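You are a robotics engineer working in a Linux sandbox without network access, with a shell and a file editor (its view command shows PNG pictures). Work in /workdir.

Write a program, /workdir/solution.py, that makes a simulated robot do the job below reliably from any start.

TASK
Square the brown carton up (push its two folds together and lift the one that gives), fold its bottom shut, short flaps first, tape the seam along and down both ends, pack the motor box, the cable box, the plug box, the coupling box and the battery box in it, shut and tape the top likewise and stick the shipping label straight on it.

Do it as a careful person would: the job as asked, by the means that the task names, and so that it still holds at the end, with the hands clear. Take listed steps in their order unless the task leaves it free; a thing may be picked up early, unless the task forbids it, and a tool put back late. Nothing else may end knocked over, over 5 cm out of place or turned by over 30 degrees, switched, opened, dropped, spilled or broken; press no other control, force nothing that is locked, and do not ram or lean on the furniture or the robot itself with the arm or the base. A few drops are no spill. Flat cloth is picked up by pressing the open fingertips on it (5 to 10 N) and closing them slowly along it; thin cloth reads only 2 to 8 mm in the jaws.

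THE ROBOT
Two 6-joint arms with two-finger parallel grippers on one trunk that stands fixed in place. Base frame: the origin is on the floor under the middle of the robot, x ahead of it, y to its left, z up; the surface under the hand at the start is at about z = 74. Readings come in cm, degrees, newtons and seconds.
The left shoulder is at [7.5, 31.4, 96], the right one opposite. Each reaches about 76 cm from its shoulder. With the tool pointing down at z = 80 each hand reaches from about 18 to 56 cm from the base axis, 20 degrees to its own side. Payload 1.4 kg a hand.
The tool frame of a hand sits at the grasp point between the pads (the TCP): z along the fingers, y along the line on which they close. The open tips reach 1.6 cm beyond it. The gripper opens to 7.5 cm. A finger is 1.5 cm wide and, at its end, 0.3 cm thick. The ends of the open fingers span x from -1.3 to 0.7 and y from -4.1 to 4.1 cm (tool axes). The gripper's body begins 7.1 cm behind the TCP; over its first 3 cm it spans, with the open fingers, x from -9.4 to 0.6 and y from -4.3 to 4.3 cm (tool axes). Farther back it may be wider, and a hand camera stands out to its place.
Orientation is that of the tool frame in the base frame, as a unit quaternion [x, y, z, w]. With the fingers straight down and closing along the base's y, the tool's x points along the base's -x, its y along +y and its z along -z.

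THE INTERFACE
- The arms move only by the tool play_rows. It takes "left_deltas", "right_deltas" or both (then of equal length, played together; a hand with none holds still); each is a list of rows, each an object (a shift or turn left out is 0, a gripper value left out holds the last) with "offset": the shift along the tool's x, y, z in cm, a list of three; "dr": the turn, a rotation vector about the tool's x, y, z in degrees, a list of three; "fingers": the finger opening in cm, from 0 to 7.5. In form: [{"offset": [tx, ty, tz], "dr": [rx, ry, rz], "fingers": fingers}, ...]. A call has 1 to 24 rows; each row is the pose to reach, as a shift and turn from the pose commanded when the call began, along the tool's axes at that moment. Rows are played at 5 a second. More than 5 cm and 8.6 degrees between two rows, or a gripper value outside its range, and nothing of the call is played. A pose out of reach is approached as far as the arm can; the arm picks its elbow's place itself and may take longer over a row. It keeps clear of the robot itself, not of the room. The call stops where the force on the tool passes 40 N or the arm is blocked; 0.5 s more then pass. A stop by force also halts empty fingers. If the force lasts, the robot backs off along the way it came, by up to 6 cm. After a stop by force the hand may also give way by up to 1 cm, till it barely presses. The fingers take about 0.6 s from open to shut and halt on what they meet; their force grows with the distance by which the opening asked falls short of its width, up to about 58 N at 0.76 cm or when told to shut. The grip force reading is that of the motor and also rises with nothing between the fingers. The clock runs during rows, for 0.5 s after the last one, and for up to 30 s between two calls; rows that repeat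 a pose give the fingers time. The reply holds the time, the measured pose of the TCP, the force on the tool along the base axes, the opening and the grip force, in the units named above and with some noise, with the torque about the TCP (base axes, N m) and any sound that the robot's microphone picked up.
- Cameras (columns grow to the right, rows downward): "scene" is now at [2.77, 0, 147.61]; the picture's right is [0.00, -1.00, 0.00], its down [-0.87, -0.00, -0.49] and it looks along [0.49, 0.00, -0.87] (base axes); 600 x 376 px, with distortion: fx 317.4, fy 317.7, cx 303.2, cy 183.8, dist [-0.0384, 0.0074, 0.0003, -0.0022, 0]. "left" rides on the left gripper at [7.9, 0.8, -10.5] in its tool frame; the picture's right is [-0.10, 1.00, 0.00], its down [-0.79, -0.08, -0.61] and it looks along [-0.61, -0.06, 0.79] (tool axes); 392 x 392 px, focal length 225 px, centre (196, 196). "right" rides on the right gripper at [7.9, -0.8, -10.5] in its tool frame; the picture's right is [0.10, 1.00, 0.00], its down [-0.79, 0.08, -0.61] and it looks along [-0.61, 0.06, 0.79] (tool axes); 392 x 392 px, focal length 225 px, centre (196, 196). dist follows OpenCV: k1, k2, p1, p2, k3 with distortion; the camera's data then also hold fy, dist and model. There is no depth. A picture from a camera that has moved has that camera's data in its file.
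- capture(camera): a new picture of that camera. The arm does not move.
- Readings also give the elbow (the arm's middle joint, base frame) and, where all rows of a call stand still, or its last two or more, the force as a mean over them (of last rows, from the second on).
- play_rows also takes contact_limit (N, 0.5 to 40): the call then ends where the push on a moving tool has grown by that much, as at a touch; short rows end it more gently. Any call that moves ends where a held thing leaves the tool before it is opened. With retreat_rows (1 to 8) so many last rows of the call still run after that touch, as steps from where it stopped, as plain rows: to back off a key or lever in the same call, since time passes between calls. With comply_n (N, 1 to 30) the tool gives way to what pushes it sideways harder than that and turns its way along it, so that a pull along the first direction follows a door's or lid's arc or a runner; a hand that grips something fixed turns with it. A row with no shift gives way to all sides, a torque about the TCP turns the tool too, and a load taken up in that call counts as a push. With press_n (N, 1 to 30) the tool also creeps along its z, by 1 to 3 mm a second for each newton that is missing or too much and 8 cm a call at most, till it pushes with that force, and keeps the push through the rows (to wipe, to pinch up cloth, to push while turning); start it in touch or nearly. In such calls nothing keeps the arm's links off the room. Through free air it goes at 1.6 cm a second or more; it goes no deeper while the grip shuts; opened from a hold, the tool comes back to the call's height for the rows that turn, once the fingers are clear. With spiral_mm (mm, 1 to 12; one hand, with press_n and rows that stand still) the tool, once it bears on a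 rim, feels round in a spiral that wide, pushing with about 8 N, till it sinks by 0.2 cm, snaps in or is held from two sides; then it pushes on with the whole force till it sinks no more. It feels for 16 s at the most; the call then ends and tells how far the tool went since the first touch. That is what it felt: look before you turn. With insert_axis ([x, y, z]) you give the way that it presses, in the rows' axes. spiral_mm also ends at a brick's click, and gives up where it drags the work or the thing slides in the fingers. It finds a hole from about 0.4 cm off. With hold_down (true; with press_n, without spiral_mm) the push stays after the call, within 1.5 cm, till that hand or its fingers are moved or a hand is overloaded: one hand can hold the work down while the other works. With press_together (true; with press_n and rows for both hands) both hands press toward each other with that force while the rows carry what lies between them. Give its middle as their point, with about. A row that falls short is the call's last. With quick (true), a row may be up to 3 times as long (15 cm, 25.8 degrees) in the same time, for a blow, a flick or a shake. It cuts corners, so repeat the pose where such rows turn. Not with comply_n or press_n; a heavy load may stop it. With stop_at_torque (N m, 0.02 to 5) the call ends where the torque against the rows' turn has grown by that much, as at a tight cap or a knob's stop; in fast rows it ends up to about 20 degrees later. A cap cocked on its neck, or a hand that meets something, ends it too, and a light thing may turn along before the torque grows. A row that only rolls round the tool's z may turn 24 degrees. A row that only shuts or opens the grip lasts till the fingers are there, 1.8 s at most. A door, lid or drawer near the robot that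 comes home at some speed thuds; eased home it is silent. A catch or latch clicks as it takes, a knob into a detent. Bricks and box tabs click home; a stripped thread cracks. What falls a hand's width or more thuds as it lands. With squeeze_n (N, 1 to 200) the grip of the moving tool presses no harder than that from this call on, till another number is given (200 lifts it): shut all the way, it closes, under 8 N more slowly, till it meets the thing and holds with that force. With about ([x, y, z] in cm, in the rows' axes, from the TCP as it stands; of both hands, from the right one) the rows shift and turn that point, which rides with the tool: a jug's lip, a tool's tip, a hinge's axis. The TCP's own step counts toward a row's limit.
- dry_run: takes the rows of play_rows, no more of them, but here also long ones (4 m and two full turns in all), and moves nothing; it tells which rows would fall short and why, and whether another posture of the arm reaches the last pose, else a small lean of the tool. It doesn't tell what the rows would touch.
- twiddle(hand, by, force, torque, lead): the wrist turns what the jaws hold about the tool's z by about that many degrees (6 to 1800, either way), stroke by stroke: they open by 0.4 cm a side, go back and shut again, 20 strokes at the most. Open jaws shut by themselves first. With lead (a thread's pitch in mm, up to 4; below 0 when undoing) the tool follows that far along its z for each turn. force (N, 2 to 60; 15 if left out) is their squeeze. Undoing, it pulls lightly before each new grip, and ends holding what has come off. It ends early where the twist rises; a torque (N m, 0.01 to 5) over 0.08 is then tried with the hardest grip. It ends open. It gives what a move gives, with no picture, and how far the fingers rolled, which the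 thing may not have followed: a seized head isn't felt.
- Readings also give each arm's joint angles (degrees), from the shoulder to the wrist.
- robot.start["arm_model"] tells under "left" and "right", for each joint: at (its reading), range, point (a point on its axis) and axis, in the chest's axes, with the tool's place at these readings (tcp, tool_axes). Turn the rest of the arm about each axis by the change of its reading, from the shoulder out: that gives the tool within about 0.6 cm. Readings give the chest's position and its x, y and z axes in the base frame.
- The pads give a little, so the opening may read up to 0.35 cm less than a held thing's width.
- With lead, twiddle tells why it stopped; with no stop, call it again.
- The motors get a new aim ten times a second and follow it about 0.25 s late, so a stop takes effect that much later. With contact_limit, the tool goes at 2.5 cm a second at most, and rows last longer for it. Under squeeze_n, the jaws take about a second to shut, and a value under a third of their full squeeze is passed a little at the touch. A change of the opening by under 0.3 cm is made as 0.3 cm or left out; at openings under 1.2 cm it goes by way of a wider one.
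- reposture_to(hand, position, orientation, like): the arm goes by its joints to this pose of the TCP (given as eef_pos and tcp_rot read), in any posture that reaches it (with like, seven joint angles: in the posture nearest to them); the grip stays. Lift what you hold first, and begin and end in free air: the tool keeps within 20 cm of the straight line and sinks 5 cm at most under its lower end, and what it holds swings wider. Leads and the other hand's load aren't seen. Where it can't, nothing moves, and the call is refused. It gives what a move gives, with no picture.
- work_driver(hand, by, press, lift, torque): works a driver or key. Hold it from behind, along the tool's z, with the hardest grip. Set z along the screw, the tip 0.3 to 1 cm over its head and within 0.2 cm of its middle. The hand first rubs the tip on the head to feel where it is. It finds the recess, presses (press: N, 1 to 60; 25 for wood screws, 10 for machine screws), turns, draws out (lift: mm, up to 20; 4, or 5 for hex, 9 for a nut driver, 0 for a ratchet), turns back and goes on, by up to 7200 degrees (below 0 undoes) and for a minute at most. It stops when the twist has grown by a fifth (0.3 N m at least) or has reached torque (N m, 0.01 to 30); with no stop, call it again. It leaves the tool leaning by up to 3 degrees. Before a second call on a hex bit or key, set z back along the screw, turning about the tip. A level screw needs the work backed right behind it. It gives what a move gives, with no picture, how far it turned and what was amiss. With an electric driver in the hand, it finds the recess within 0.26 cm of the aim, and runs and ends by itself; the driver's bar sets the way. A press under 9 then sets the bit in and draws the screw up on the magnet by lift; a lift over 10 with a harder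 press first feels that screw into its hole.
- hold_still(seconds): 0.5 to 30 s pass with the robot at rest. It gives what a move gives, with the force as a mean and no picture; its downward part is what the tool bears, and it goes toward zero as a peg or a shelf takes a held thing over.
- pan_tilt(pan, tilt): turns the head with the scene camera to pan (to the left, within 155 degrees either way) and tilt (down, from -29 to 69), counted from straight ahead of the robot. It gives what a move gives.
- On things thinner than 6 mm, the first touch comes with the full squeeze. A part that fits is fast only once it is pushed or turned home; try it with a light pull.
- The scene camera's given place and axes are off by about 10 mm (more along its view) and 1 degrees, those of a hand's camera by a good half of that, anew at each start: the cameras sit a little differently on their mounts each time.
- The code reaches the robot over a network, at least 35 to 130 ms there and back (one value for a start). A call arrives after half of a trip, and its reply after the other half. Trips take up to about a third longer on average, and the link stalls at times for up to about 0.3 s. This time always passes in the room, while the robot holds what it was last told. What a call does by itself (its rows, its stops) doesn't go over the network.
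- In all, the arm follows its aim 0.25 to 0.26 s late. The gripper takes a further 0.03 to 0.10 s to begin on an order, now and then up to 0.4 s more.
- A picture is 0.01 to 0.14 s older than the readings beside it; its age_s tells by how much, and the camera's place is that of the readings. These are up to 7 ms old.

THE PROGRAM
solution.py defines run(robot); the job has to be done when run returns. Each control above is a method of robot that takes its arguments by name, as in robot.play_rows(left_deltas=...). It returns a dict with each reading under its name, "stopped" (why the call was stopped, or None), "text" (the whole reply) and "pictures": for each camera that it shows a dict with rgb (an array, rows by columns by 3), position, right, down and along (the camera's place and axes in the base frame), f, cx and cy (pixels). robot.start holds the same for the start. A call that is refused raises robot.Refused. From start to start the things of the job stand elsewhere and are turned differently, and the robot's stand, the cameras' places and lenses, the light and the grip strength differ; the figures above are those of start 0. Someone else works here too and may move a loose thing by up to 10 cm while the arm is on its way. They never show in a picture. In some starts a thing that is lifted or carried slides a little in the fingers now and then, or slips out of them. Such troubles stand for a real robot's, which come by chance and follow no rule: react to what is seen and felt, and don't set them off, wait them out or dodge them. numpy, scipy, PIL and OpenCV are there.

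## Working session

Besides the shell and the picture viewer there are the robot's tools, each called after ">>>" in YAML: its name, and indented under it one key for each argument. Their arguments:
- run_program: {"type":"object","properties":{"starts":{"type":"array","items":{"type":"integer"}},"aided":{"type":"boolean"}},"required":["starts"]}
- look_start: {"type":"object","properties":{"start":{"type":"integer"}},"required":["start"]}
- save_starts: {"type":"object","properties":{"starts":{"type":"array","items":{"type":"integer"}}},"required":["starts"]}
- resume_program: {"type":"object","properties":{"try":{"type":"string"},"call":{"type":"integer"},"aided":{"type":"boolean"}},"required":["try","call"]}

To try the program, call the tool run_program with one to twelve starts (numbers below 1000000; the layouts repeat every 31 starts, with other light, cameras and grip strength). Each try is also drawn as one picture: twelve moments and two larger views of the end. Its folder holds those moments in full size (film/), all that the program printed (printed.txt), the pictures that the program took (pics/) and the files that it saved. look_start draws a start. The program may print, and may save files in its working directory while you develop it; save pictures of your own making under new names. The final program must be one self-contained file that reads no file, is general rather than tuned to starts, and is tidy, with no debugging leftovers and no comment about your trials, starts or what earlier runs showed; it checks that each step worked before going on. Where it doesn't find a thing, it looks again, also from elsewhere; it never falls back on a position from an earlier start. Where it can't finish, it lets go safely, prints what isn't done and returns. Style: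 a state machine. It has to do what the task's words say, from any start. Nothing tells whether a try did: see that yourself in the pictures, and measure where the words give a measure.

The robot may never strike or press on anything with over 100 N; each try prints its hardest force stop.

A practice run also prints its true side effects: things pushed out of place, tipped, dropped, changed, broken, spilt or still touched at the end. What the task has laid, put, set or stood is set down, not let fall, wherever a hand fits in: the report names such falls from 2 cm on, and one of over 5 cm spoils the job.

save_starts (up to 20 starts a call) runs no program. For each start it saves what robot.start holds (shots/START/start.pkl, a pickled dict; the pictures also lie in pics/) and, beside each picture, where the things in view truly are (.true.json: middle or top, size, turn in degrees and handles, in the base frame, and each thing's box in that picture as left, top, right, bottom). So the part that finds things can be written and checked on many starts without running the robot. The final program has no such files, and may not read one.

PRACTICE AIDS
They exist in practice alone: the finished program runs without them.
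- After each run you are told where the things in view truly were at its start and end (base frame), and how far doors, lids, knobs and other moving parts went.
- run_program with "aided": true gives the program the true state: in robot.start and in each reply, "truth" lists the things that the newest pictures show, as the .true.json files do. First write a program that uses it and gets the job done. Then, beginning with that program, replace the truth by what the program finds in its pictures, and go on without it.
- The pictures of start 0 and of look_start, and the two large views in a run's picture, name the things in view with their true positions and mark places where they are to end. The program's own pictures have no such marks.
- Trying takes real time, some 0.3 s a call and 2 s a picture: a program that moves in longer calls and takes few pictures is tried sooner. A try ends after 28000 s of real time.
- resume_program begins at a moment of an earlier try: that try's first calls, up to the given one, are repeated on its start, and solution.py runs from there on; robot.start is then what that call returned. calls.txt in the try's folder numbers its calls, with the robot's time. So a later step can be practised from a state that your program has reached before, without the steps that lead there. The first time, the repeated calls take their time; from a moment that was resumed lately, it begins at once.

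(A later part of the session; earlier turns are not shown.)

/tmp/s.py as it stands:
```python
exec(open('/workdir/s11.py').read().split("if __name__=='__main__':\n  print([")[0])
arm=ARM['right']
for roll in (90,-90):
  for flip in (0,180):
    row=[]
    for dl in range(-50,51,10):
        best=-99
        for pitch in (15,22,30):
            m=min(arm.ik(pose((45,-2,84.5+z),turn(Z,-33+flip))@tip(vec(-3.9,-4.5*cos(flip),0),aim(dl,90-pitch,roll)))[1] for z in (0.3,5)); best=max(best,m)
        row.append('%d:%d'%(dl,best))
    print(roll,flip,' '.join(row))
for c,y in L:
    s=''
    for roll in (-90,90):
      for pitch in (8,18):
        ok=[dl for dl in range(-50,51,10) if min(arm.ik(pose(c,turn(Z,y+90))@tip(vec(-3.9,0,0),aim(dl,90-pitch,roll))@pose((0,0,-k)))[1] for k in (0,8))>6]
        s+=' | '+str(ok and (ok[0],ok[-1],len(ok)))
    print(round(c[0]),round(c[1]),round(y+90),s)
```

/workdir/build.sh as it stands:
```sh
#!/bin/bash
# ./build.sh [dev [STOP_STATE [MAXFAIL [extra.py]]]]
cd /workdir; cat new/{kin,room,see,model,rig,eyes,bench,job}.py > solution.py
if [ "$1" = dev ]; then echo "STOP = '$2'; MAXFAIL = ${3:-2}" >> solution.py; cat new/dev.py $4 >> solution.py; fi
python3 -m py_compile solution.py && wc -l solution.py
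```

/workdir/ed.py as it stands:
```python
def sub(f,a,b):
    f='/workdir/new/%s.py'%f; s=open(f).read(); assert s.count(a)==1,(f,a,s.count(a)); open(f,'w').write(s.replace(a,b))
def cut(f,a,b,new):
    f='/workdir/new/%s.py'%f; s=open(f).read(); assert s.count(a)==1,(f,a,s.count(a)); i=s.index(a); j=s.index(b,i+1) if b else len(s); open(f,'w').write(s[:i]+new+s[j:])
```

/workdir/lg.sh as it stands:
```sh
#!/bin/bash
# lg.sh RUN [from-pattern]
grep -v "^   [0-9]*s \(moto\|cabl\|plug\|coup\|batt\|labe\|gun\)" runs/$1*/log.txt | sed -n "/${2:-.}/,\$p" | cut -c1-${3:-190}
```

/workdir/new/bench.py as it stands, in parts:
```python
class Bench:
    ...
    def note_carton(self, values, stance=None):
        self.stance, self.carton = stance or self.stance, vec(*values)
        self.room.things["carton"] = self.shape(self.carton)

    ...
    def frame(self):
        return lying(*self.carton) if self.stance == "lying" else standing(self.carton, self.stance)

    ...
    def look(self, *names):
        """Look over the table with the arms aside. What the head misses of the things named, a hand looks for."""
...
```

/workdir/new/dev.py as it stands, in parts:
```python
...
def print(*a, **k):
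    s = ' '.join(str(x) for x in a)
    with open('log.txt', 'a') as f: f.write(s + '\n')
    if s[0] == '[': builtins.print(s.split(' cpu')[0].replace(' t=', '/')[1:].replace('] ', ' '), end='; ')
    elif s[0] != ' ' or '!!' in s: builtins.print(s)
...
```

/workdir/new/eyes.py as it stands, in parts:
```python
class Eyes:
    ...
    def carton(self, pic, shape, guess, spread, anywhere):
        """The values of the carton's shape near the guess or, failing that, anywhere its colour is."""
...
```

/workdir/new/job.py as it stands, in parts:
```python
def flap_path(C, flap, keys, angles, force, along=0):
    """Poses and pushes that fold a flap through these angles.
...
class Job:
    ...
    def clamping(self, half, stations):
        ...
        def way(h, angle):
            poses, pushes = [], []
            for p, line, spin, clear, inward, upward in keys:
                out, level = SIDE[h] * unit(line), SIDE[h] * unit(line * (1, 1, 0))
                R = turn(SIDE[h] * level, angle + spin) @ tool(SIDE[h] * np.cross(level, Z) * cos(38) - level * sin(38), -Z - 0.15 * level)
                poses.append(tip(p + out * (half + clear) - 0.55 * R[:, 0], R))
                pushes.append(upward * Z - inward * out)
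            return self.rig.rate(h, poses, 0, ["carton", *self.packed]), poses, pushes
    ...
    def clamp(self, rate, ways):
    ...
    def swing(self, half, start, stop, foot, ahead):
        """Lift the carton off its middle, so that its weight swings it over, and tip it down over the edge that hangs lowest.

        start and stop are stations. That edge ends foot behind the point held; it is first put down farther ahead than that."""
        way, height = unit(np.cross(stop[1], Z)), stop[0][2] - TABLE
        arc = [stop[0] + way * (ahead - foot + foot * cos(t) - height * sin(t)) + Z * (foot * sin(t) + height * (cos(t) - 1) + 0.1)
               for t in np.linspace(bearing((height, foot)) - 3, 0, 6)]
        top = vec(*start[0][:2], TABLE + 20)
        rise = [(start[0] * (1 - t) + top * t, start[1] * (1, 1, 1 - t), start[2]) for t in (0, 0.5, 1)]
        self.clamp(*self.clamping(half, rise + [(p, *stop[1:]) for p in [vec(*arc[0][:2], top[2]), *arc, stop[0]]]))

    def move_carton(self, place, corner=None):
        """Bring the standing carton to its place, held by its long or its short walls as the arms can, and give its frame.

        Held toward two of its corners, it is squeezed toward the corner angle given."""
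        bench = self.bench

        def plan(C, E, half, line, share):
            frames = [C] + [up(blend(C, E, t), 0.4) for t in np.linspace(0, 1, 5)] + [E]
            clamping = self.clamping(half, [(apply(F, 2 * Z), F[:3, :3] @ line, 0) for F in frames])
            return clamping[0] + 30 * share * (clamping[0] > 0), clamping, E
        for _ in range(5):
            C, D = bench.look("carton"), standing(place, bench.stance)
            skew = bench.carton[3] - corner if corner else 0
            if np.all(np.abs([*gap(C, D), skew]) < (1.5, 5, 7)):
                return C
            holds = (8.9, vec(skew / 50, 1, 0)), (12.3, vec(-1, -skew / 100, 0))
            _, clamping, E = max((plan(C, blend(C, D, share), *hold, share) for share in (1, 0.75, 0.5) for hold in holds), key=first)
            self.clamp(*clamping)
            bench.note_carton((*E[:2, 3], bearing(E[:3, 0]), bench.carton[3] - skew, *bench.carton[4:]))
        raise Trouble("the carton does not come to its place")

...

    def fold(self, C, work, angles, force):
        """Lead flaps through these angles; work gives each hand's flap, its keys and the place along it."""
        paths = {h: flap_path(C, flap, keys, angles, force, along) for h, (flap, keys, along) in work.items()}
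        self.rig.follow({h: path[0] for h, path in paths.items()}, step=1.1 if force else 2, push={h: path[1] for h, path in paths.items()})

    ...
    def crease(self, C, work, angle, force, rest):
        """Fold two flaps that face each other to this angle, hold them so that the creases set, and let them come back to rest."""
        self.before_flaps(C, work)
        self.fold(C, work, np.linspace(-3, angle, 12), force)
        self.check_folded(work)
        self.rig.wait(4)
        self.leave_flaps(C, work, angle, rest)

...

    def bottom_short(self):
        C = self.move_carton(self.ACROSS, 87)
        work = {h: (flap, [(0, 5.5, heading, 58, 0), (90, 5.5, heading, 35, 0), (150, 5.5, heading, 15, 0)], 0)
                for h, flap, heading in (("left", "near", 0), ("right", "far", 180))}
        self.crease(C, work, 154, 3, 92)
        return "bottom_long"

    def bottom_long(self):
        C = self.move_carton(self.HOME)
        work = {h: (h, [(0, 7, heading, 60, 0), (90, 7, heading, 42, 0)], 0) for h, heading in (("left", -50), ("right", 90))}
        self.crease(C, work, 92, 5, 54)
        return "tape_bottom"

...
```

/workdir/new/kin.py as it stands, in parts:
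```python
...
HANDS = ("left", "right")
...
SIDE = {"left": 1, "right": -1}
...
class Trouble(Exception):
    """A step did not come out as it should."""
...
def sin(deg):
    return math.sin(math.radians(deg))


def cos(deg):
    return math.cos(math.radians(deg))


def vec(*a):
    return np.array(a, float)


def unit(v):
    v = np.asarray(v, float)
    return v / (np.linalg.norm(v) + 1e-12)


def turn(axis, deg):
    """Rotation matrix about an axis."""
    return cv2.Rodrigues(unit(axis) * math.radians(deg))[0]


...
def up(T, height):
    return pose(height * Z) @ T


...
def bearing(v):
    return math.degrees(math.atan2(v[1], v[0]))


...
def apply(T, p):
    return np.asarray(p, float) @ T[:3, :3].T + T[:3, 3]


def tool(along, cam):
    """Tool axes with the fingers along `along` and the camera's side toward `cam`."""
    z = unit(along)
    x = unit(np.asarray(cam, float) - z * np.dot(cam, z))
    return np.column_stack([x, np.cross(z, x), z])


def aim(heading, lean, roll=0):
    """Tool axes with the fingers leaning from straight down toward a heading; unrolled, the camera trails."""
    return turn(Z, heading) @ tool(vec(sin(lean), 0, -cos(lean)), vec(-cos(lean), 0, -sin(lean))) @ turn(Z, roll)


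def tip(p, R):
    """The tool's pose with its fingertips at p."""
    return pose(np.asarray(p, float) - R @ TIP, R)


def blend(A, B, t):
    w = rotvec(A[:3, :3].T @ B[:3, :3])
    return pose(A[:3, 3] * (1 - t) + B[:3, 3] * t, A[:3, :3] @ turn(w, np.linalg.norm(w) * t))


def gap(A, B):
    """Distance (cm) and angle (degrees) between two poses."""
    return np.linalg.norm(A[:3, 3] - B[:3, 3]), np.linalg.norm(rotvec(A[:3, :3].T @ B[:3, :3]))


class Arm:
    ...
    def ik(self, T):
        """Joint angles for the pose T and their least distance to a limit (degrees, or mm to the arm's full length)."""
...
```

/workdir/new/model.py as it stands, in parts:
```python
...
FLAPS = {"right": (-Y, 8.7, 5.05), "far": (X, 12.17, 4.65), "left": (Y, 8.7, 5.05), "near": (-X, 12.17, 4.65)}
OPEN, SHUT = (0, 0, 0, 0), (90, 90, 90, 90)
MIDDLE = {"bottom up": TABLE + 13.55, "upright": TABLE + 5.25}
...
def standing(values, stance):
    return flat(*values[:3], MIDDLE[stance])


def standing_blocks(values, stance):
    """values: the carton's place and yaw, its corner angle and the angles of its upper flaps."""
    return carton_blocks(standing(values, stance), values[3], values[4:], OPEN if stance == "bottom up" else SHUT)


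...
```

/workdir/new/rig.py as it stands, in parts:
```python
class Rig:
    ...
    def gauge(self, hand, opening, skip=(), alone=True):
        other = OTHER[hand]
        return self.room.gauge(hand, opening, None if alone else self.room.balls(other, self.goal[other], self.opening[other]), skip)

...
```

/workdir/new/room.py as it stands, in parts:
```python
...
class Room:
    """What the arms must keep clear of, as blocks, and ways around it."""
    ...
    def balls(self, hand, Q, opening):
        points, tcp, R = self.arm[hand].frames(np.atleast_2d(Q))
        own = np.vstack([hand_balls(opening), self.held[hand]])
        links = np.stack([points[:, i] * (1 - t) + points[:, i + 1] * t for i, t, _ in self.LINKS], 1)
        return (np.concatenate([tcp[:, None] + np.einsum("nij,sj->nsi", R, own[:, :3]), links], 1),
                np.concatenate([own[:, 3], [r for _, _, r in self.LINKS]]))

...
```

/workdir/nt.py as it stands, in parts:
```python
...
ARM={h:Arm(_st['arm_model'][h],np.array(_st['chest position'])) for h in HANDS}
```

>>> resume_program:
  try: "080_start31"
  call: 192
  aided: true

```text
start 31: the program ran to its end; ended at 464 s after 113 calls; force stops 0; side effects: none; picture: runs/082_start31/film.png
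truly, at the start (base frame, cm): brown carton middle [35.4, 5.1, 74.2], turned -76.0 degrees; motor box middle [27.3, 29.6, 76.1], turned 139.0 degrees; brown carton inside top [31.1, 4.0, 82.8], turned -76.0 degrees; cable box middle [40.1, 25.1, 75.8], turned -92.0 degrees; plug box middle [61.6, 6.8, 75.6], turned 144.0 degrees; coupling box middle [52.8, 30.6, 76.0], turned -119.0 degrees; battery box middle [55.6, 18.6, 75.3], turned 78.0 degrees; brown carton back bottom flap middle [30.5, -13.7, 75.2], turned to 0.0 degrees (shut 90.0, open 0.0); brown carton back wall middle [39.6, -11.4, 75.2], turned to 178.0 degrees (shut 90.0, open 0.0); brown carton left wall middle [34.5, 8.5, 74.9], turned to 2.0 degrees (shut 90.0, open 0.0); brown carton left top flap middle [43.3, 10.7, 74.9], turned to 0.0 degrees (shut 90.0, open 0.0); brown carton front bottom flap middle [26.3, 2.8, 74.2], turned to 0.0 degrees (shut 90.0, open 0.0); brown carton left bottom flap middle [25.8, 6.3, 74.9], turned to 0.0 degrees (shut 90.0, open 0.0); brown carton front top flap middle [44.5, 7.4, 74.2], turned to 0.0 degrees (shut 90.0, open 0.0); brown carton back top flap middle [48.7, -9.0, 75.2], turned to 0.0 degrees (shut 90.0, open 0.0); red tape gun middle [50.1, -42.4, 76.9], turned 32.0 degrees
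truly, at the end (base frame, cm): brown carton middle [45.1, -2.2, 87.6], turned -42.0 degrees; motor box middle [31.1, 39.3, 76.1], turned -159.0 degrees; brown carton inside top [50.9, 4.3, 92.1], turned -42.0 degrees; cable box middle [47.1, 46.2, 75.8], turned 171.0 degrees; plug box middle [44.3, 35.8, 75.6], turned -171.0 degrees; coupling box middle [52.8, 30.6, 76.0], turned -119.0 degrees; battery box middle [59.2, 37.5, 75.3], turned 99.0 degrees; shipping label middle [74.9, -43.0, 81.5], turned -65.0 degrees; red tape gun middle [39.1, -39.3, 76.9], turned 44.0 degrees
truly, parts that move: brown carton back bottom flap turns from 90 (shut) to 0 (open) degrees: 0 at the start, 0 to 0.1 on the way, 0.1 at the end; brown carton back wall turns from 90 (shut) to 0 (open) degrees: 178 at the start, 70.6 to 178 on the way, 112.4 at the end; brown carton left wall turns from 90 (shut) to 0 (open) degrees: 2 at the start, 2 to 109.4 on the way, 67.6 at the end; brown carton left top flap turns from 90 (shut) to 0 (open) degrees: 0 at the start, 0 to 0 on the way, -0 at the end; brown carton front bottom flap turns from 90 (shut) to 0 (open) degrees: 0 at the start, 0 to 0.2 on the way, 0.2 at the end; brown carton left bottom flap turns from 90 (shut) to 0 (open) degrees: 0 at the start, 0 to 0 on the way, -0 at the end; brown carton front top flap turns from 90 (shut) to 0 (open) degrees: 0 at the start, 0 to 0.3 on the way, 0.3 at the end; brown carton back top flap turns from 90 (shut) to 0 (open) degrees: 0 at the start, 0 to 0.8 on the way, 0.8 at the end
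193/302 turn_over; 219/335 bottom_short; Could not fold the bottom's short flaps: the carton is no longer where it was.
305/464 bottom_short;
```

```bash
cd /workdir && ./lg.sh 082
```

```text
[193 t=302] turn_over cpu1
   194s carton [37  5 15 84] e[ 0.7  0.8 -0. ] 1 tilt0 th85  q0.76
   clamp rate 24
   201 th85 [14.5  0.  -2.7] [-13.3  -0.   -1.9] C[36.4  3.3 82.9] z[56. 14.  0.] [-0.4 -0.   0.1] [-0.2  0.  -0.1] [1. 2. 3.] [ 1. -2.  2.]
   206 th85 [12.7 -0.3 -2.6] [-12.2   0.   -1.7] C[36.5  3.7 82.9] z[56. 14. -0.] [-0.2  0.1 -0.3] [0.3 0.1 0. ] [-6.  8.  2.] [  3. -10.   5.]
   208 th84 [13.1  1.2 -3.6] [-11.9   1.4  -3.7] C[32.7 -0.6 90.2] z[ -3.  -0. -57.] [-0.1  0.1 -0.4] [-0.1  0.  -0.1] [-6.  7. -3.] [ 3. -5.  1.]
   210 th84 [13.   1.2 -3.6] [-11.9   1.3  -3.7] C[32.6 -0.7 88.9] z[ -3.   1. -57.] [-0.3 -0.1  0. ] [-0.1 -0.3 -0.4] [0. 7. 3.] [-0. -6.  4.]
   212 th82 [13.   1.2 -3.4] [-11.8   1.3  -3.4] C[40.7 -0.7 87.6] z[  0.   0. -57.] [-0.4  0.   0.4] [0.3 0.  0.5] [-9.  5.  0.] [-6. -4. -0.]
   214 th82 [13.   1.3 -3.3] [-11.8   1.3  -3.5] C[40.7 -0.7 87.6] z[  0.   0. -57.] [-0.4 -0.   0.4] [0.4 0.  0.7] [-8.  6.  1.] [-5. -6.  2.]
   216 th82 [17.1  1.9 -3. ] [-16.    0.9  -3. ] C[40.8 -0.7 87.6] z[ -0.  -0. -57.] [0.2 0.1 0.1] [ 0.2 -0.2  0.2] [-9. -1. -1.] [ 6.  1. -2.]
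   218s carton [ 42   0 -87  98   0   0   2   1] e[ 1.   0.9 -0. ] 1 tilt0 th82  q0.69
[219 t=335] bottom_short cpu4
   220s carton [ 42   0 -87  99   0   1   2   0] e[ 1.   0.7 -0. ] 1 tilt0 th82  q0.76
   clamp rate 24
   226 th82 [14.5 -1.1 -1.6] [-13.1   2.7  -1.4] C[40.7 -0.7 87.6] z[ -0.  -0. -57.] [-0.2  0.1 -0.3] [-0.2 -0.1 -0.6] [2. 2. 4.] [ 1. -2.  3.]
   231 th82 [13.4 -1.  -1.5] [-11.8  -0.1  -2.1] C[42.5 -0.6 87.6] z[ -0.   0. -57.] [ 0.   0.4 -0.4] [ 0.2 -0.2  0.2] [-5. 10.  1.] [  5. -10.  -4.]
   233 th84 [13.2 -1.2 -1.4] [-11.8  -0.2  -2.2] C[42.6 -0.3 87.6] z[  0.   0. -57.] [-0.3  0.5 -0.5] [0.  0.1 0.2] [-1.  5.  3.] [ 1. -8.  3.]
   235 th84 [17.  -0.8 -2. ] [-15.8  -0.2  -1.7] C[42.6 -0.6 87.6] z[ -0.  -0. -57.] [0.2 0.  0.1] [-0.1 -0.2 -0.2] [ 4. -2. -2.] [-1.  2. -6.]
   237s carton [ 44   0 -84  95   0   1   2   1] e[ 1.   0.8 -0.1] 1 tilt0 th84  q0.70
   clamp rate 24
   244 th84 [14.7 -0.6 -1.6] [-12.9   2.3  -1.7] C[42.6 -0.6 87.6] z[ -0.  -0. -57.] [-0.3  0.2 -0.3] [-0.2  0.1 -0.2] [0. 1. 4.] [ 2. -2.  4.]
   249 th109 [12.5 -1.7 -1.8] [-11.7   2.3  -1.8] C[43.4 -0.  87.6] z[  0.  -0. -57.] [ 0.1  0.1 -0.1] [ 0.2  0.2 -0.1] [-4.  7. -1.] [ 3. -5.  2.]
   251 th100 [ 4.6 -9.2 -3.7] [-14.   -2.4  -2.6] C[47.8  2.9 87.6] z[  0.  -0. -57.] [-0.6 -2.4  1.8] [-1.6  2.4  0.7] [-0. -1.  4.] [ 1. -2.  4.]
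   253 th100 [ 10.7 -10.6  -2. ] [-19.6   1.1  -1.7] C[47.8  2.9 87.6] z[ -0.   0. -57.] [ 0.1 -0.1  0.1] [-0.2 -0.  -0.3] [ 4. -2. -2.] [ 2.  3. -4.]
   255s carton [  49    4 -106   81    0    2    3    1]  q0.72
   clamp rate 24
   262 th100 [14.5  1.  -1.8] [-13.1  -0.1  -1.7] C[47.8  2.9 87.6] z[  0.  -0. -57.] [-0.2 -0.2 -0.1] [-0.2 -0.1 -0.2] [0. 2. 3.] [ 1. -2.  3.]
   267 th56 [13.4  1.9 -2. ] [-5.3 -6.6 -2.9] C[50.6 -0.5 87.6] z[ -0.  -0. -57.] [-1.1 -2.2 -0. ] [-0.2  1.8  1. ] [ 5. -0. -2.] [-5. -4.  1.]
   269 th69 [15.  -3.5 -2.7] [-3.9 -9.5 -3.2] C[48.5 -3.7 87.6] z[ -0.   0. -57.] [-1.5 -2.5  0.8] [-0.9  2.3  1.3] [0. 1. 3.] [-1.  2.  3.]
   271 th69 [20.9 -0.  -2. ] [-10.4 -10.3  -2.1] C[48.5 -3.7 87.6] z[ -0.  -0. -57.] [0.1 0.2 0.1] [ 0.2 -0.2  0.2] [ 3. -2. -4.] [ 5.  2. -2.]
   273s carton [ 49   0 -73  92   0   1  10   1]  q0.56
   clamp rate 24
   278s carton [ 50   0 -71  94   3  -8   9   1] e[ 0.7  3.2 -0.1] 1 tilt0 th70  q0.55
   280 th70 [16.   0.6 -1.4] [-12.  -0.  -2.] C[49.5 -1.9 87.6] z[ -0.   0. -57.] [-0.3  0.2 -0.6] [-0.1 -0.1  0. ] [1. 1. 4.] [ 1. -1.  3.]
   285 th58 [13.1  0.9 -2.6] [-5.1 -6.7 -1.8] C[53.1 -0.6 87.6] z[ -0.  -0. -57.] [-0.4 -1.9  0.7] [-1.7  2.8 -0.1] [-5.  3.  0.] [ 6.  0. -3.]
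   287 th61 [16.9 -1.7 -3.2] [  1.9 -15.   -2.9] C[53.3 -1.  87.6] z[ -0.   0. -57.] [-1.  -2.2  1.3] [-1.4  2.4  1. ] [-0. -2.  4.] [ 1. -2.  3.]
   289 th61 [20.6  3.3 -2.1] [ -3.8 -18.3  -1.8] C[53.3 -1.  87.6] z[  0.   0. -57.] [ 0.2 -0.1  0.1] [-0.1 -0.1 -0.1] [ 4. -3. -3.] [ 4.  2. -3.]
   291s carton UNSEEN q0.35
   294H carton [ 52   4 -45  89   1   3  14  11] e[-0.9  4.7 -0.1] 2 tilt0 th61  q0.48
   clamp rate 15
   299s carton UNSEEN q0.35
Could not fold the bottom's short flaps: the carton is no longer where it was.
[305 t=464] bottom_short cpu20
```

```bash
cd /workdir && sed -n 76,199p new/kin.py; cat new/room.py; cat nt.py
```

```text
def back(T, way):
    """The tool's pose drawn back along its fingers."""
    return T @ pose(-way * Z)


def bearing(v):
    return math.degrees(math.atan2(v[1], v[0]))


def wrap(deg, period=360):
    return (deg + period / 2) % period - period / 2


def inv(T):
    return pose(-T[:3, :3].T @ T[:3, 3], T[:3, :3].T)


def apply(T, p):
    return np.asarray(p, float) @ T[:3, :3].T + T[:3, 3]


def tool(along, cam):
    """Tool axes with the fingers along `along` and the camera's side toward `cam`."""
    z = unit(along)
    x = unit(np.asarray(cam, float) - z * np.dot(cam, z))
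    return np.column_stack([x, np.cross(z, x), z])


def aim(heading, lean, roll=0):
    """Tool axes with the fingers leaning from straight down toward a heading; unrolled, the camera trails."""
    return turn(Z, heading) @ tool(vec(sin(lean), 0, -cos(lean)), vec(-cos(lean), 0, -sin(lean))) @ turn(Z, roll)


def tip(p, R):
    """The tool's pose with its fingertips at p."""
    return pose(np.asarray(p, float) - R @ TIP, R)


def blend(A, B, t):
    w = rotvec(A[:3, :3].T @ B[:3, :3])
    return pose(A[:3, 3] * (1 - t) + B[:3, 3] * t, A[:3, :3] @ turn(w, np.linalg.norm(w) * t))


def gap(A, B):
    """Distance (cm) and angle (degrees) between two poses."""
    return np.linalg.norm(A[:3, 3] - B[:3, 3]), np.linalg.norm(rotvec(A[:3, :3].T @ B[:3, :3]))


class Arm:
    """Closed-form kinematics of one arm, measured from the robot's own arm model.

    Angles: base yaw, shoulder, elbow, wrist pitch, wrist yaw, wrist roll."""
    USED = [0, 1, 3, 4, 5, 6]

    def __init__(self, model, chest):
        at, point, axis = (np.array(model[k], float)[self.USED] for k in ("at", "point", "axis"))
        self.lo, self.hi = np.array(model["range"], float)[self.USED].T
        self.sign = np.sign(axis[0, 2])
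        self.base = vec(*point[0, :2], point[1, 2]) + chest
        self.offset = np.linalg.norm((point[1] - point[0])[:2])
        self.upper = np.linalg.norm(point[2] - point[1])
        self.fore = np.linalg.norm(point[3] - point[2])
        self.bend = math.degrees(math.acos((point[2] - point[1]) @ (point[3] - point[2]) / self.upper / self.fore)) - at[2]
        link = np.cross(axis[3], axis[4]) * self.sign
        self.neck = abs((point[4] - point[3]) @ link)
        wrist = point[4] - axis[4] * ((point[4] - point[3]) @ axis[4])
        self.wrist = np.array(model["tool_axes"], float) @ (wrist - model["tcp"])

    def joints(self, q):
        """Places of the shoulder, the elbow, the wrist's pitch joint and its centre."""
        yaw = math.radians(self.sign * q[0])
        out = vec(math.cos(yaw), math.sin(yaw), 0)
        points = [self.base + out * self.offset]
        for length, deg in ((self.upper, q[1]), (self.fore, q[1] + q[2] + self.bend), (self.neck, q[1] + q[2] + q[3])):
            points.append(points[-1] + length * (math.sin(math.radians(deg)) * out + math.cos(math.radians(deg)) * Z))
        return np.array(points)

    def fk(self, q):
        R = (turn(Z, self.sign * q[0]) @ turn(Y, q[1] + q[2] + q[3])
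             @ turn(X, self.sign * (q[4] - 90)) @ turn(Z, self.sign * q[5]))
        return pose(self.joints(q)[3] - R @ self.wrist, R)

    def frames(self, Q):
        """For many sets of angles at once: the places of the joints and of the wrist's motor, the TCP and the tool's axes."""
        yaw = np.radians(self.sign * Q[:, 0])
        out = np.column_stack([np.cos(yaw), np.sin(yaw), 0 * yaw])
        pitch = np.radians(np.cumsum(Q[:, 1:4], 1) + (0, self.bend, 0))[..., None]
        links = (np.sin(pitch) * out[:, None] + np.cos(pitch) * Z) * vec(self.upper, self.fore, self.neck)[:, None]
        points = self.base + np.cumsum(np.concatenate([out[:, None] * self.offset, links], 1), 1)
        motor = points[:, 3] + 6.8 * (np.sin(pitch[:, 2]) * Z - np.cos(pitch[:, 2]) * out)
        R = (Rot.from_euler("ZYX", np.column_stack([yaw, pitch[:, 2, 0], np.radians(self.sign * (Q[:, 4] - 90))]))
             * Rot.from_rotvec(np.radians(self.sign * Q[:, 5:]) * Z)).as_matrix()
        return np.concatenate([points, motor[:, None]], 1), points[:, 3] - R @ self.wrist, R

    def torques(self, q, point, force):
        """Joint torques (N m) with which the arm puts this force on a point that rides with the tool."""
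        shoulder, elbow, pitch, centre = self.joints(q)
        R = turn(Z, self.sign * q[0])
        axes = [self.sign * Z] + [R[:, 1]] * 3 + [self.sign * R @ turn(Y, q[1] + q[2] + q[3])[:, 0], self.sign * self.fk(q)[:3, 2]]
        arms = point - np.array([self.base, shoulder, elbow, pitch, centre, centre])
        return (np.cross(arms, force) * axes).sum(1) / 100

    def ik(self, T):
        """Joint angles for the pose T and their least distance to a limit (degrees, or mm to the arm's full length)."""
        R = T[:3, :3]
        w = T[:3, 3] + R @ self.wrist - self.base
        yaw = math.atan2(w[1], w[0])
        c, s = math.cos(yaw), math.sin(yaw)
        M = np.array([[c, s, 0], [-s, c, 0], [0, 0, 1]]) @ R
        pitch = math.atan2(M[0, 2], M[2, 2])
        if pitch < -0.5:
            pitch += 2 * math.pi
        swing = -math.asin(max(-1.0, min(1.0, M[1, 2])))
        roll = math.atan2(M[1, 0], M[1, 1])
        r = math.hypot(w[0], w[1]) - self.offset - self.neck * math.sin(pitch)
        h = w[2] - self.neck * math.cos(pitch)
        fold = (r * r + h * h - self.upper ** 2 - self.fore ** 2) / (2 * self.upper * self.fore)
        elbow = math.acos(max(-1.0, min(1.0, fold)))
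        shoulder = math.atan2(r, h) - math.atan2(self.fore * math.sin(elbow), self.upper + self.fore * math.cos(elbow))
        q = np.degrees([self.sign * yaw, shoulder, elbow, pitch - shoulder - elbow, self.sign * swing, self.sign * roll])
        q += (0, 0, -self.bend, self.bend, 90, 0)
        stretch = 10 * (self.upper + self.fore - math.hypot(r, h)) - 1
        return q, min((q - self.lo).min(), (self.hi - q).min(), stretch)


def block(T, size):
    """A box in space, as the pose of its middle and half its size."""
    return T, np.asarray(size, float) / 2


def distances(points, blocks):
    """The distance from each point to each block, below 0 inside."""
    T = np.array([T for T, _ in blocks])
    axes, middles = T[:, :3, :3].transpose(2, 1, 0), np.einsum("bi,bij->jb", T[:, :3, 3], T[:, :3, :3])
    p = np.reshape(points, (-1, 3))
    x, y, z = (np.abs(p @ axes[i] - middles[i]) - np.array([half[i] for _, half in blocks]) for i in range(3))
    outside = np.sqrt(np.maximum(x, 0) ** 2 + np.maximum(y, 0) ** 2 + np.maximum(z, 0) ** 2)
    return (outside + np.minimum(np.maximum(np.maximum(x, y), z), 0)).reshape(*np.shape(points)[:-1], -1)


def hand_balls(opening):
    """Balls (x, y, z, radius; tool axes) that cover the fingers, the gripper's body and the camera."""
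    w = opening / 2
    fingers = [(-0.3, w + 0.1, 1.1, 0.55), (-0.6, w + 0.3, -0.2, 0.9), (-1.5, w + 0.4, -2.2, 1.4), (-3.0, w + 0.2, -4.9, 2.2),
               (-1.7, 2.0, -9.1, 2.7), (-7.1, 2.0, -9.1, 2.7)]
    return np.array([(x, s * y, z, r) for x, y, z, r in fingers for s in (1, -1)]
                    + [(-4.4, 0, -12.5, 3.3), (-4.4, 0, -16.6, 3.8), (3.2, 0, -12.3, 1.8), (8.1, 0, -11.2, 2.7)])


class Room:
    """What the arms must keep clear of, as blocks, and ways around it."""
    LINKS = [(0, 0.45, 4.5), (0, 0.7, 4.5), (0, 0.95, 5.5), (1, 0.2, 6.0), (1, 0.45, 5.0), (1, 0.7, 4.5), (1, 1.0, 4.5), (2, 0.5, 3.5),
             (3, 0.5, 3.3), (3, 1.0, 3.7)]
    WEIGHT = vec(1, 1, 0.8, 0.45, 0.4, 0.25)
    MARGIN = 4.0

    def __init__(self, arms):
        self.arm = arms
        self.things = {"table": [block(pose((60, 0, TABLE - 10)), (200, 240, 20))],
                       "trunk": [block(pose((4, 0, 82)), (26, 86, 14)), block(pose((-5, 0, 120)), (10, 10, 70))]}
        self.held = {h: np.zeros((0, 4)) for h in HANDS}
        self.random = np.random.default_rng(0)

    def balls(self, hand, Q, opening):
        points, tcp, R = self.arm[hand].frames(np.atleast_2d(Q))
        own = np.vstack([hand_balls(opening), self.held[hand]])
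        links = np.stack([points[:, i] * (1 - t) + points[:, i + 1] * t for i, t, _ in self.LINKS], 1)
        return (np.concatenate([tcp[:, None] + np.einsum("nij,sj->nsi", R, own[:, :3]), links], 1),
                np.concatenate([own[:, 3], [r for _, _, r in self.LINKS]]))

    def blocks(self, skip=()):
        return [b for name, parts in self.things.items() if name not in skip for b in parts]

    def gauge(self, hand, opening, other=None, skip=()):
        """A function that gives, for many sets of angles, the gap from each ball to each thing and to the arm's own upper part.

        other holds the balls of the other arm."""
        blocks, links = self.blocks(skip), len(self.LINKS)

        def gaps(Q):
            centres, radii = self.balls(hand, Q, opening)
            upper = np.concatenate([centres[:, -links:2 - links], np.tile(self.arm[hand].base, (len(centres), 1, 1))], 1)
            own = np.linalg.norm(centres[:, :, None] - upper[:, None], axis=-1).min(-1, keepdims=True) - 7.5
            own[:, -links:] = 99
            d = np.concatenate([distances(centres, blocks), own], -1)
            if other is not None:
                apart = np.linalg.norm(centres[:, :, None] - other[0][:, None], axis=-1) - other[1]
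                d = np.concatenate([d, apart.min(-1, keepdims=True)], -1)
            return d - radii[:, None]
        return gaps

    def line(self, a, b, step=2.0):
        return np.linspace(a, b, 2 + int(np.abs((b - a) * self.WEIGHT).sum() / step))

    def way(self, hand, begin, end, gaps):
        """Corners of a clear way between two sets of angles; only near its ends may it be as close as they are."""
        arm = self.arm[hand]
        ends = np.array([begin, end])
        near = gaps(ends)
        for margin in (self.MARGIN, 2.5, 1.2):
            def clear(a, b):
                Q = self.line(a, b)
                far = np.abs((Q[:, None] - ends) * self.WEIGHT).sum(-1)[..., None, None]
                return (gaps(Q) >= np.minimum((near - 0.4 + 0.05 * far).min(1), margin)).all()
            path = [begin, end] if clear(begin, end) else self.search(arm, begin, end, clear)
            if path:
                return self.shorten(path, clear)
        raise Trouble("no clear way for the %s arm" % hand)

    def search(self, arm, begin, end, clear):
        """Grow a tree of clear steps from either end till they meet."""
        trees = [[[begin]], [[end]]]
        low, high = np.maximum(arm.lo + 6, (-90, -50, 20, -90, 20, -120)), np.minimum(arm.hi - 6, (90, 70, 160, 90, 160, 120))

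        def nearest(tree, q):
            return tree[int(np.argmin(np.abs((np.array([p[-1] for p in tree]) - q) * self.WEIGHT).sum(1)))]
        for i in range(1500):
            own, other = trees[i % 2], trees[1 - i % 2]
            if i % 4 < 2:
                aim = self.random.uniform(low, high)
            else:
                aim = np.clip(own[self.random.integers(len(own))][-1] + self.random.normal(0, 8, 6) / self.WEIGHT, arm.lo + 3, arm.hi - 3)
            branch = nearest(own, aim)
            q = branch[-1] + (aim - branch[-1]) * min(1, 35 / np.abs((aim - branch[-1]) * self.WEIGHT).sum())
            if clear(branch[-1], q):
                own.append(branch + [q])
                rest = nearest(other, q)
                if clear(q, rest[-1]):
                    path = own[-1] + rest[::-1]
                    return path[::-1] if i % 2 else path
        return None

    def shorten(self, path, clear):
        for _ in range(60 if len(path) > 2 else 0):
            s, t = np.sort(self.random.uniform(-0.3, len(path) - 0.7, 2).clip(0, len(path) - 1 - 1e-9))
            a, b = (path[int(u)] + (path[int(u) + 1] - path[int(u)]) * (u % 1) for u in (s, t))
            if int(s) != int(t) and clear(a, b):
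                path = path[:int(s) + 1] + [a, b] + path[int(t) + 1:]
        return path
import json, pickle, glob, time, warnings
for _f in ('kin','room','see','model','rig','eyes','bench','job'): exec(compile(open('/workdir/new/%s.py'%_f).read(),_f,'exec'))
np.set_printoptions(precision=2, suppress=True, linewidth=170)
def loadp(png):
    d=json.load(open(png[:-4]+'.json')); d['rgb']=cv2.imread(png)[...,::-1]
    first=png[:png.rindex('/')]+'/000_'+png.split('_')[-1]
    return Picture(d,None if first==png or not glob.glob(first) else TEAL(first))
import functools
TEAL=functools.cache(lambda f: loadp(f).teal)
def overlay(pic,px,S=3,im=None,col=(255,0,255)):
    im=cv2.resize(pic.rgb[...,::-1],None,fx=S,fy=S,interpolation=cv2.INTER_CUBIC) if im is None else im
    ends,t,n=pic.outline(px,2)
    for p in between(px,ends,t): cv2.circle(im,tuple(int(round(v)) for v in (p+0.5)*S-0.5),1,col,-1)
    return im
_st=pickle.load(open('/workdir/shots/17/start.pkl','rb'))
ARM={h:Arm(_st['arm_model'][h],np.array(_st['chest position'])) for h in HANDS}
```

```bash
cd /workdir && cat > s39.py <<'E'
from nt import *
room=Room(ARM); C=standing((42,0,-90),'bottom up')
def params(R):
    z=R[:,2]; h=bearing(z); l=math.degrees(math.acos(-z[2])); D=aim(h,l).T@R
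    return h,l,bearing(D[:,0])
def backs(h,a,beta,phi,cam):
    out=-X*SIDE[h]; face=out*cos(a)+Z*sin(a); run=Z*cos(a)-out*sin(a)
    along=-run*cos(phi)+Y*sin(phi); z=along*cos(beta)-face*sin(beta)
    return tool(z,cam*np.cross(z,face))
def check(h,a,r,R):
    flap='near' if h=='left' else 'far'
    out,dist,hinge=FLAPS[flap]; face=out*cos(a)+Z*sin(a)
    T=C@tip(out*dist+Z*hinge+r*(Z*cos(a)-out*sin(a))+0.25*face,R)
    q,m=ARM[h].ik(T); room.things['carton']=standing_blocks((42,0,-90,90,0,a,0,a),'bottom up')
    g=room.gauge(h,0)(q[None])[0]
    return q,m,g[4:].min()
if __name__=='__main__':
  for h in HANDS[:1]:
    for phi in (20,35,50):
      for cam in (1,-1):
        for a,beta in ((0,38),(20,40),(40,45),(60,55)):
            R=backs(h,a,beta,phi,cam); q,m,g=check(h,a,7,R)
            print(h,phi,cam,a,np.round(params(R)),q.round(),'m%.0f g%.1f'%(m,g))
  for a,r,l in ((0,5.5,58),(90,5.5,35),(120,5.5,25),(154,5.5,15)): print(a,check('left',a,r,aim(0,l,0)))
E
python3 s39.py
```

```text
left 20 1 0 [ 24.  42. 121.] [  13.   -5.  119.   37.   57. -165.] m-47 g1.0
left 20 1 20 [ 36.  26. 136.] [  25.    0.  107.   49.   78. -162.] m-44 g1.0
left 20 1 40 [ 65.  16. 168.] [  35.   10.   95.   59.   92. -159.] m-41 g1.2
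left 20 1 60 [ 106.   12. -147.] [  40.   20.   85.   69.  100. -158.] m-40 g1.2
left 20 -1 0 [ 24.  42. -59.] [10. 11. 96. 47. 56. 12.] m41 g1.5
left 20 -1 20 [ 36.  26. -44.] [22. 17. 82. 58. 76. 14.] m30 g1.5
left 20 -1 40 [ 65.  16. -12.] [31. 28. 67. 70. 91. 17.] m18 g1.6
left 20 -1 60 [106.  12.  33.] [36. 40. 50. 82. 99. 18.] m6 g1.8
left 35 1 0 [ 36.  50. 139.] [  15.  -13.  134.   16.   61. -166.] m-48 g0.7
left 35 1 20 [ 48.  36. 157.] [  26.   -8.  122.   31.   81. -169.] m-51 g0.8
left 35 1 40 [  67.   26. -179.] [  35.    1.  110.   43.   95. -170.] m-52 g1.0
left 35 1 60 [  90.   19. -151.] [  39.   12.   98.   55.  102. -172.] m-54 g0.2
left 35 -1 0 [ 36.  50. -41.] [ 12.  -0. 112.  27.  59.  11.] m57 g1.4
left 35 -1 20 [ 48.  36. -23.] [24.  6. 99. 41. 80.  9.] m47 g1.4
left 35 -1 40 [67. 26.  1.] [33. 17. 84. 53. 94.  8.] m35 g1.5
left 35 -1 60 [90. 19. 29.] [ 38.  30.  68.  66. 101.   6.] m22 g1.8
left 50 1 0 [ 44.  60. 153.] [  16.  -15.  148.   -8.   65. -169.] m-51 g0.7
left 50 1 20 [ 53.  47. 170.] [  26.  -13.  136.   11.   82. -177.] m-59 g0.8
left 50 1 40 [  65.   37. -170.] [ 34.  -6. 124.  25.  95. 177.] m-59 g-0.1
left 50 1 60 [  78.   27. -149.] [ 37.   5. 110.  41. 101. 172.] m-54 g-0.8
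left 50 -1 0 [ 44.  60. -27.] [ 13.  -9. 127.   7.  62.   9.] m48 g1.2
left 50 -1 20 [ 53.  47. -10.] [ 25.  -3. 114.  23.  82.   2.] m61 g1.2
left 50 -1 40 [65. 37. 10.] [ 34.   7. 100.  37.  96.  -3.] m51 g1.4
left 50 -1 60 [78. 27. 31.] [ 39.  20.  84.  52. 102.  -6.] m36 g1.2
0 (array([  6.8 ,  17.3 ,  93.59,  58.39,  32.64, -77.32]), np.float64(29.61277525543086), np.float64(1.2468653235409048))
90 (array([ 24.27,  23.32,  88.24,  52.38,  58.47, -61.17]), np.float64(35.62283065671586), np.float64(2.4610694918987868))
120 (array([ 27.49,  27.45,  86.13,  54.27,  67.98, -60.14]), np.float64(33.725570964106026), np.float64(1.8225729112632116))
154 (array([ 28.7 ,  30.63,  85.42,  56.62,  76.88, -60.46]), np.float64(31.383177023761547), np.float64(0.5630268025576264))
```

```bash
cd /workdir && python3 - <<'E'
from ed import *
cut('job','    def move_carton(self','    def fold(self','''    def move_carton(self, place):
        """Bring the standing carton to its place, held by its long or its short walls as the arms can, and give its frame."""
        bench = self.bench

        def plan(C, E, half, line, share):
            frames = [C] + [up(blend(C, E, t), 0.4) for t in np.linspace(0, 1, 5)] + [E]
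            clamping = self.clamping(half, [(apply(F, 2 * Z), F[:3, :3] @ line, 0) for F in frames])
            return clamping[0] + 30 * share * (clamping[0] > 0), clamping, E
        for _ in range(5):
            C, D = bench.look("carton"), standing(place, bench.stance)
            if np.all(np.array(gap(C, D)) < (1.5, 5)):
                return C
            _, clamping, E = max((plan(C, blend(C, D, share), *hold, share) for share in (1, 0.75, 0.5) for hold in ((8.9, Y), (12.3, -X))), key=first)
            self.clamp(*clamping)
            bench.note_carton((*E[:2, 3], bearing(E[:3, 0]), *bench.carton[3:]))
        raise Trouble("the carton does not come to its place")

    def turn_over(self):
        bench = self.bench
        C = bench.look("carton")
        self.swing(12.4, (apply(C, -2.9 * Z), C[:3, 0], 0), (vec(*self.ACROSS[:2], MIDDLE["bottom up"] + 2.9), Y, 0), 8.7, 0)
        bench.note_carton((*self.ACROSS, 95, *OPEN), "bottom up")
        bench.look("carton")
        return "bottom_short"

''')
sub('job','''rise = [(start[0] * (1 - t) + top * t, start[1] * (1, 1, 1 - t), start[2]) for t in (0, 0.5, 1)]''','''rise = [(start[0] * (1 - t) + top * t, *start[1:]) for t in (0, 0.5, 1)]''')
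sub('job','''                out, level = SIDE[h] * unit(line), SIDE[h] * unit(line * (1, 1, 0))
                R = turn(SIDE[h] * level, angle + spin) @ tool(SIDE[h] * np.cross(level, Z) * cos(38) - level * sin(38), -Z - 0.15 * level)
''','''                out = SIDE[h] * line
                R = turn(line, angle + spin) @ tool(np.cross(line, Z) * cos(38) - out * sin(38), -Z - 0.15 * out)
''')
sub('job','way, height = unit(np.cross(stop[1], Z)), stop','way, height = np.cross(stop[1], Z), stop')
cut('job','    def bottom_short(self','    def bottom_long','''    def bottom_short(self):
        """The fingers begin with their backs, which grip: between their slippery ends the carton would fold up again."""
        C = self.move_carton(self.ACROSS)
        keys = np.array([(0, 7.3, 36, 50, -41), (20, 7.3, 48, 36, -23), (40, 7, 67, 26, 0), (95, 5.5, 0, 33, 0), (150, 5.5, 0, 15, 0)])
        self.crease(C, {"left": ("near", keys, 0), "right": ("far", keys * (1, 1, -1, 1, -1) + (0, 0, 180, 0, 0), 0)}, 154, 3, 92)
        return "bottom_long"

''')
E
cat > s40.py <<'E'
from s39 import *
keys = np.array([(0, 7.3, 36, 50, -41), (20, 7.3, 48, 36, -23), (40, 7, 67, 26, 0), (95, 5.5, 0, 33, 0), (150, 5.5, 0, 15, 0)])
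A=np.linspace(-3,154,12)
PL=flap_path(C,'near',keys,A,3)[0]; PR=flap_path(C,'far',keys * (1, 1, -1, 1, -1) + (0, 0, 180, 0, 0),A,3)[0]
for a,TL,TR in zip(A,PL,PR):
    room.things['carton']=standing_blocks((42,0,-90,90,0,a,0,a),'bottom up')
    ql,ml=ARM['left'].ik(TL); qr,mr=ARM['right'].ik(TR)
    g=room.gauge('left',0,room.balls('right',qr,0))(ql[None])[0]
    print('%.0f'%a,ql.round(),qr.round(),'m%.0f %.0f g%.1f apart %.1f'%(ml,mr,g[4:,:-1].min(),g[:,-1].min()))
E
python3 s40.py; ./build.sh dev bottom_long 1
```

```text
-3 [ 11.  -0. 112.  28.  58.  10.] [ 11.  -0. 112.  28.  58.  10.] m56 56 g1.5 apart 25.0
11 [ 19.   2. 105.  35.  71.   9.] [ 19.   2. 105.  35.  71.   9.] m53 53 g1.6 apart 21.2
26 [27.  8. 95. 44. 85.  8.] [27.  8. 95. 44. 85.  8.] m44 44 g1.6 apart 13.1
40 [33. 17. 84. 53. 94.  9.] [33. 17. 84. 53. 94.  9.] m35 35 g1.6 apart 5.2
54 [32. 16. 89. 48. 86. -8.] [32. 16. 89. 48. 86. -8.] m40 40 g1.9 apart 4.1
68 [ 30.  17.  92.  45.  77. -25.] [ 30.  17.  92.  45.  77. -25.] m43 43 g2.5 apart 4.3
83 [ 27.  20.  91.  47.  67. -43.] [ 27.  20.  91.  47.  67. -43.] m41 41 g2.6 apart 6.0
97 [ 25.  24.  87.  53.  61. -61.] [ 25.  24.  87.  53.  61. -61.] m35 35 g2.4 apart 7.9
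111 [ 27.  26.  86.  54.  65. -60.] [ 27.  26.  86.  54.  65. -60.] m34 34 g2.1 apart 6.4
125 [ 28.  28.  86.  55.  70. -60.] [ 28.  28.  86.  55.  70. -60.] m33 33 g1.7 apart 5.5
140 [ 29.  30.  85.  56.  74. -60.] [ 29.  30.  85.  56.  74. -60.] m32 32 g1.2 apart 5.3
154 [ 29.  31.  85.  57.  77. -60.] [ 29.  31.  85.  57.  77. -60.] m31 31 g0.6 apart 6.1
1887 solution.py
```

>>> resume_program:
  try: "080_start31"
  call: 208
  aided: true

```text
start 31: the program ran to its end; ended at 356 s after 12 calls; force stops 0; side effects: none; picture: runs/083_start31/film.png
truly, at the start (base frame, cm): brown carton middle [35.4, 5.1, 74.2], turned -76.0 degrees; motor box middle [27.3, 29.6, 76.1], turned 139.0 degrees; brown carton inside top [31.1, 4.0, 82.8], turned -76.0 degrees; cable box middle [40.1, 25.1, 75.8], turned -92.0 degrees; plug box middle [61.6, 6.8, 75.6], turned 144.0 degrees; coupling box middle [52.8, 30.6, 76.0], turned -119.0 degrees; battery box middle [55.6, 18.6, 75.3], turned 78.0 degrees; brown carton back bottom flap middle [30.5, -13.7, 75.2], turned to 0.0 degrees (shut 90.0, open 0.0); brown carton back wall middle [39.6, -11.4, 75.2], turned to 178.0 degrees (shut 90.0, open 0.0); brown carton left wall middle [34.5, 8.5, 74.9], turned to 2.0 degrees (shut 90.0, open 0.0); brown carton left top flap middle [43.3, 10.7, 74.9], turned to 0.0 degrees (shut 90.0, open 0.0); brown carton front bottom flap middle [26.3, 2.8, 74.2], turned to 0.0 degrees (shut 90.0, open 0.0); brown carton left bottom flap middle [25.8, 6.3, 74.9], turned to 0.0 degrees (shut 90.0, open 0.0); brown carton front top flap middle [44.5, 7.4, 74.2], turned to 0.0 degrees (shut 90.0, open 0.0); brown carton back top flap middle [48.7, -9.0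, 75.2], turned to 0.0 degrees (shut 90.0, open 0.0); red tape gun middle [50.1, -42.4, 76.9], turned 32.0 degrees
truly, at the end (base frame, cm): brown carton middle [34.3, -3.8, 87.6], turned -79.0 degrees; motor box middle [31.1, 39.3, 76.1], turned -159.0 degrees; brown carton inside top [42.8, -2.1, 92.1], turned -79.0 degrees; cable box middle [47.1, 46.2, 75.8], turned 171.0 degrees; plug box middle [44.3, 35.8, 75.6], turned -171.0 degrees; coupling box middle [52.8, 30.6, 76.0], turned -119.0 degrees; battery box middle [59.2, 37.5, 75.3], turned 99.0 degrees; brown carton front bottom flap middle [34.2, -3.8, 97.0], turned to -1.3 degrees (shut 90.0, open 0.0); brown carton right bottom flap middle [44.1, -9.7, 92.6], turned to 86.3 degrees (shut 90.0, open 0.0); brown carton left bottom flap middle [41.4, 5.8, 91.9], turned to 95.5 degrees (shut 90.0, open 0.0); brown carton left wall middle [40.5, 10.0, 87.6], turned to 91.1 degrees (shut 90.0, open 0.0); brown carton right wall middle [45.1, -13.9, 87.6], turned to 91.1 degrees (shut 90.0, open 0.0); brown carton back bottom flap middle [51.6, -0.1, 97.0], turned to -5.4 degrees (shut 90.0, open 0.0); brown carton back wall middle [51.2, -0.2, 87.6], turned to 88.9 degrees (shut 90.0, open 0.0); brown carton left top flap middle [40.5, 10.0, 78.7], turned to -0.0 degrees (shut 90.0, open 0.0); brown carton right top flap middle [45.0, -13.9, 78.7], turned to -0.0 degrees (shut 90.0, open 0.0)
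truly, parts that move: brown carton back bottom flap turns from 90 (shut) to 0 (open) degrees: 0 at the start, -18.2 to 0.1 on the way, -5.4 at the end; brown carton back wall turns from 90 (shut) to 0 (open) degrees: 178 at the start, 88.7 to 178 on the way, 88.9 at the end; brown carton left wall turns from 90 (shut) to 0 (open) degrees: 2 at the start, 2 to 91.3 on the way, 91.1 at the end; brown carton left top flap turns from 90 (shut) to 0 (open) degrees: 0 at the start, 0 to 0 on the way, -0 at the end; brown carton front bottom flap turns from 90 (shut) to 0 (open) degrees: 0 at the start, -8.1 to 0.2 on the way, -1.3 at the end; brown carton left bottom flap turns from 90 (shut) to 0 (open) degrees: 0 at the start, 0 to 161.5 on the way, 95.5 at the end; brown carton front top flap turns from 90 (shut) to 0 (open) degrees: 0 at the start, 0 to 0 on the way, 0 at the end; brown carton back top flap turns from 90 (shut) to 0 (open) degrees: 0 at the start, 0 to 2.8 on the way, 2.3 at the end
209/331 bottom_short; 220/356 bottom_long;
```

```bash
cd /workdir && ./lg.sh 083; ./lg.sh 080_start35 top_short; cat mv.py
```

```text
[209 t=331] bottom_short cpu1
   210s carton [ 42   0 -85 102  -3   1   2   0] e[ 1.   0.8 -0. ] 1 tilt0 th78  q0.58
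[220 t=356] bottom_long cpu2
[529 t=902] top_short cpu54
   531s carton [ 44   1 -35  89   1   0   1   0]  q0.91
[542 t=930] top_long cpu56
   544s carton [ 44   1 -35  89   0  70   1  69]  q0.92
   !! call 556 stopped: stopped in row 3 (right hand): the arm was blocked (hand on something outside); the commanded pose is now the measured one
Could not fold the top's long flaps: a move was cut short (stopped in row 3 (right hand): the arm was blocked (hand on something outside); the commanded pose is now the measured one).
[563 t=976] top_long cpu58
import pickle,sys,glob,numpy as np
np.set_printoptions(precision=2,suppress=True,linewidth=170)
def load(r):
    out=[]
    for p in glob.glob('runs/%s*/moves.pkl'%r):
        with open(p,'rb') as f:
            while True:
                try: out.append(pickle.load(f))
                except EOFError: break
    return out
if __name__=='__main__':
    M=load(sys.argv[1])
    for h in ('left','right'):
        m=[x for x in M if x['h']==h and not np.any(x['push']) and x['load']==0]
        E=np.array([x['rows'][-1]-x['motors'] for x in m]); S=np.array([x['slack'] for x in m])
        print(h,len(m))
        for j in range(6):
            a,b=E[S[:,j]>0.99,j],E[S[:,j]<-0.99,j]
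            print(j,'+',len(a),np.percentile(a,(10,30,50,70,90)),'-',len(b),np.percentile(b,(10,30,50,70,90)))
```

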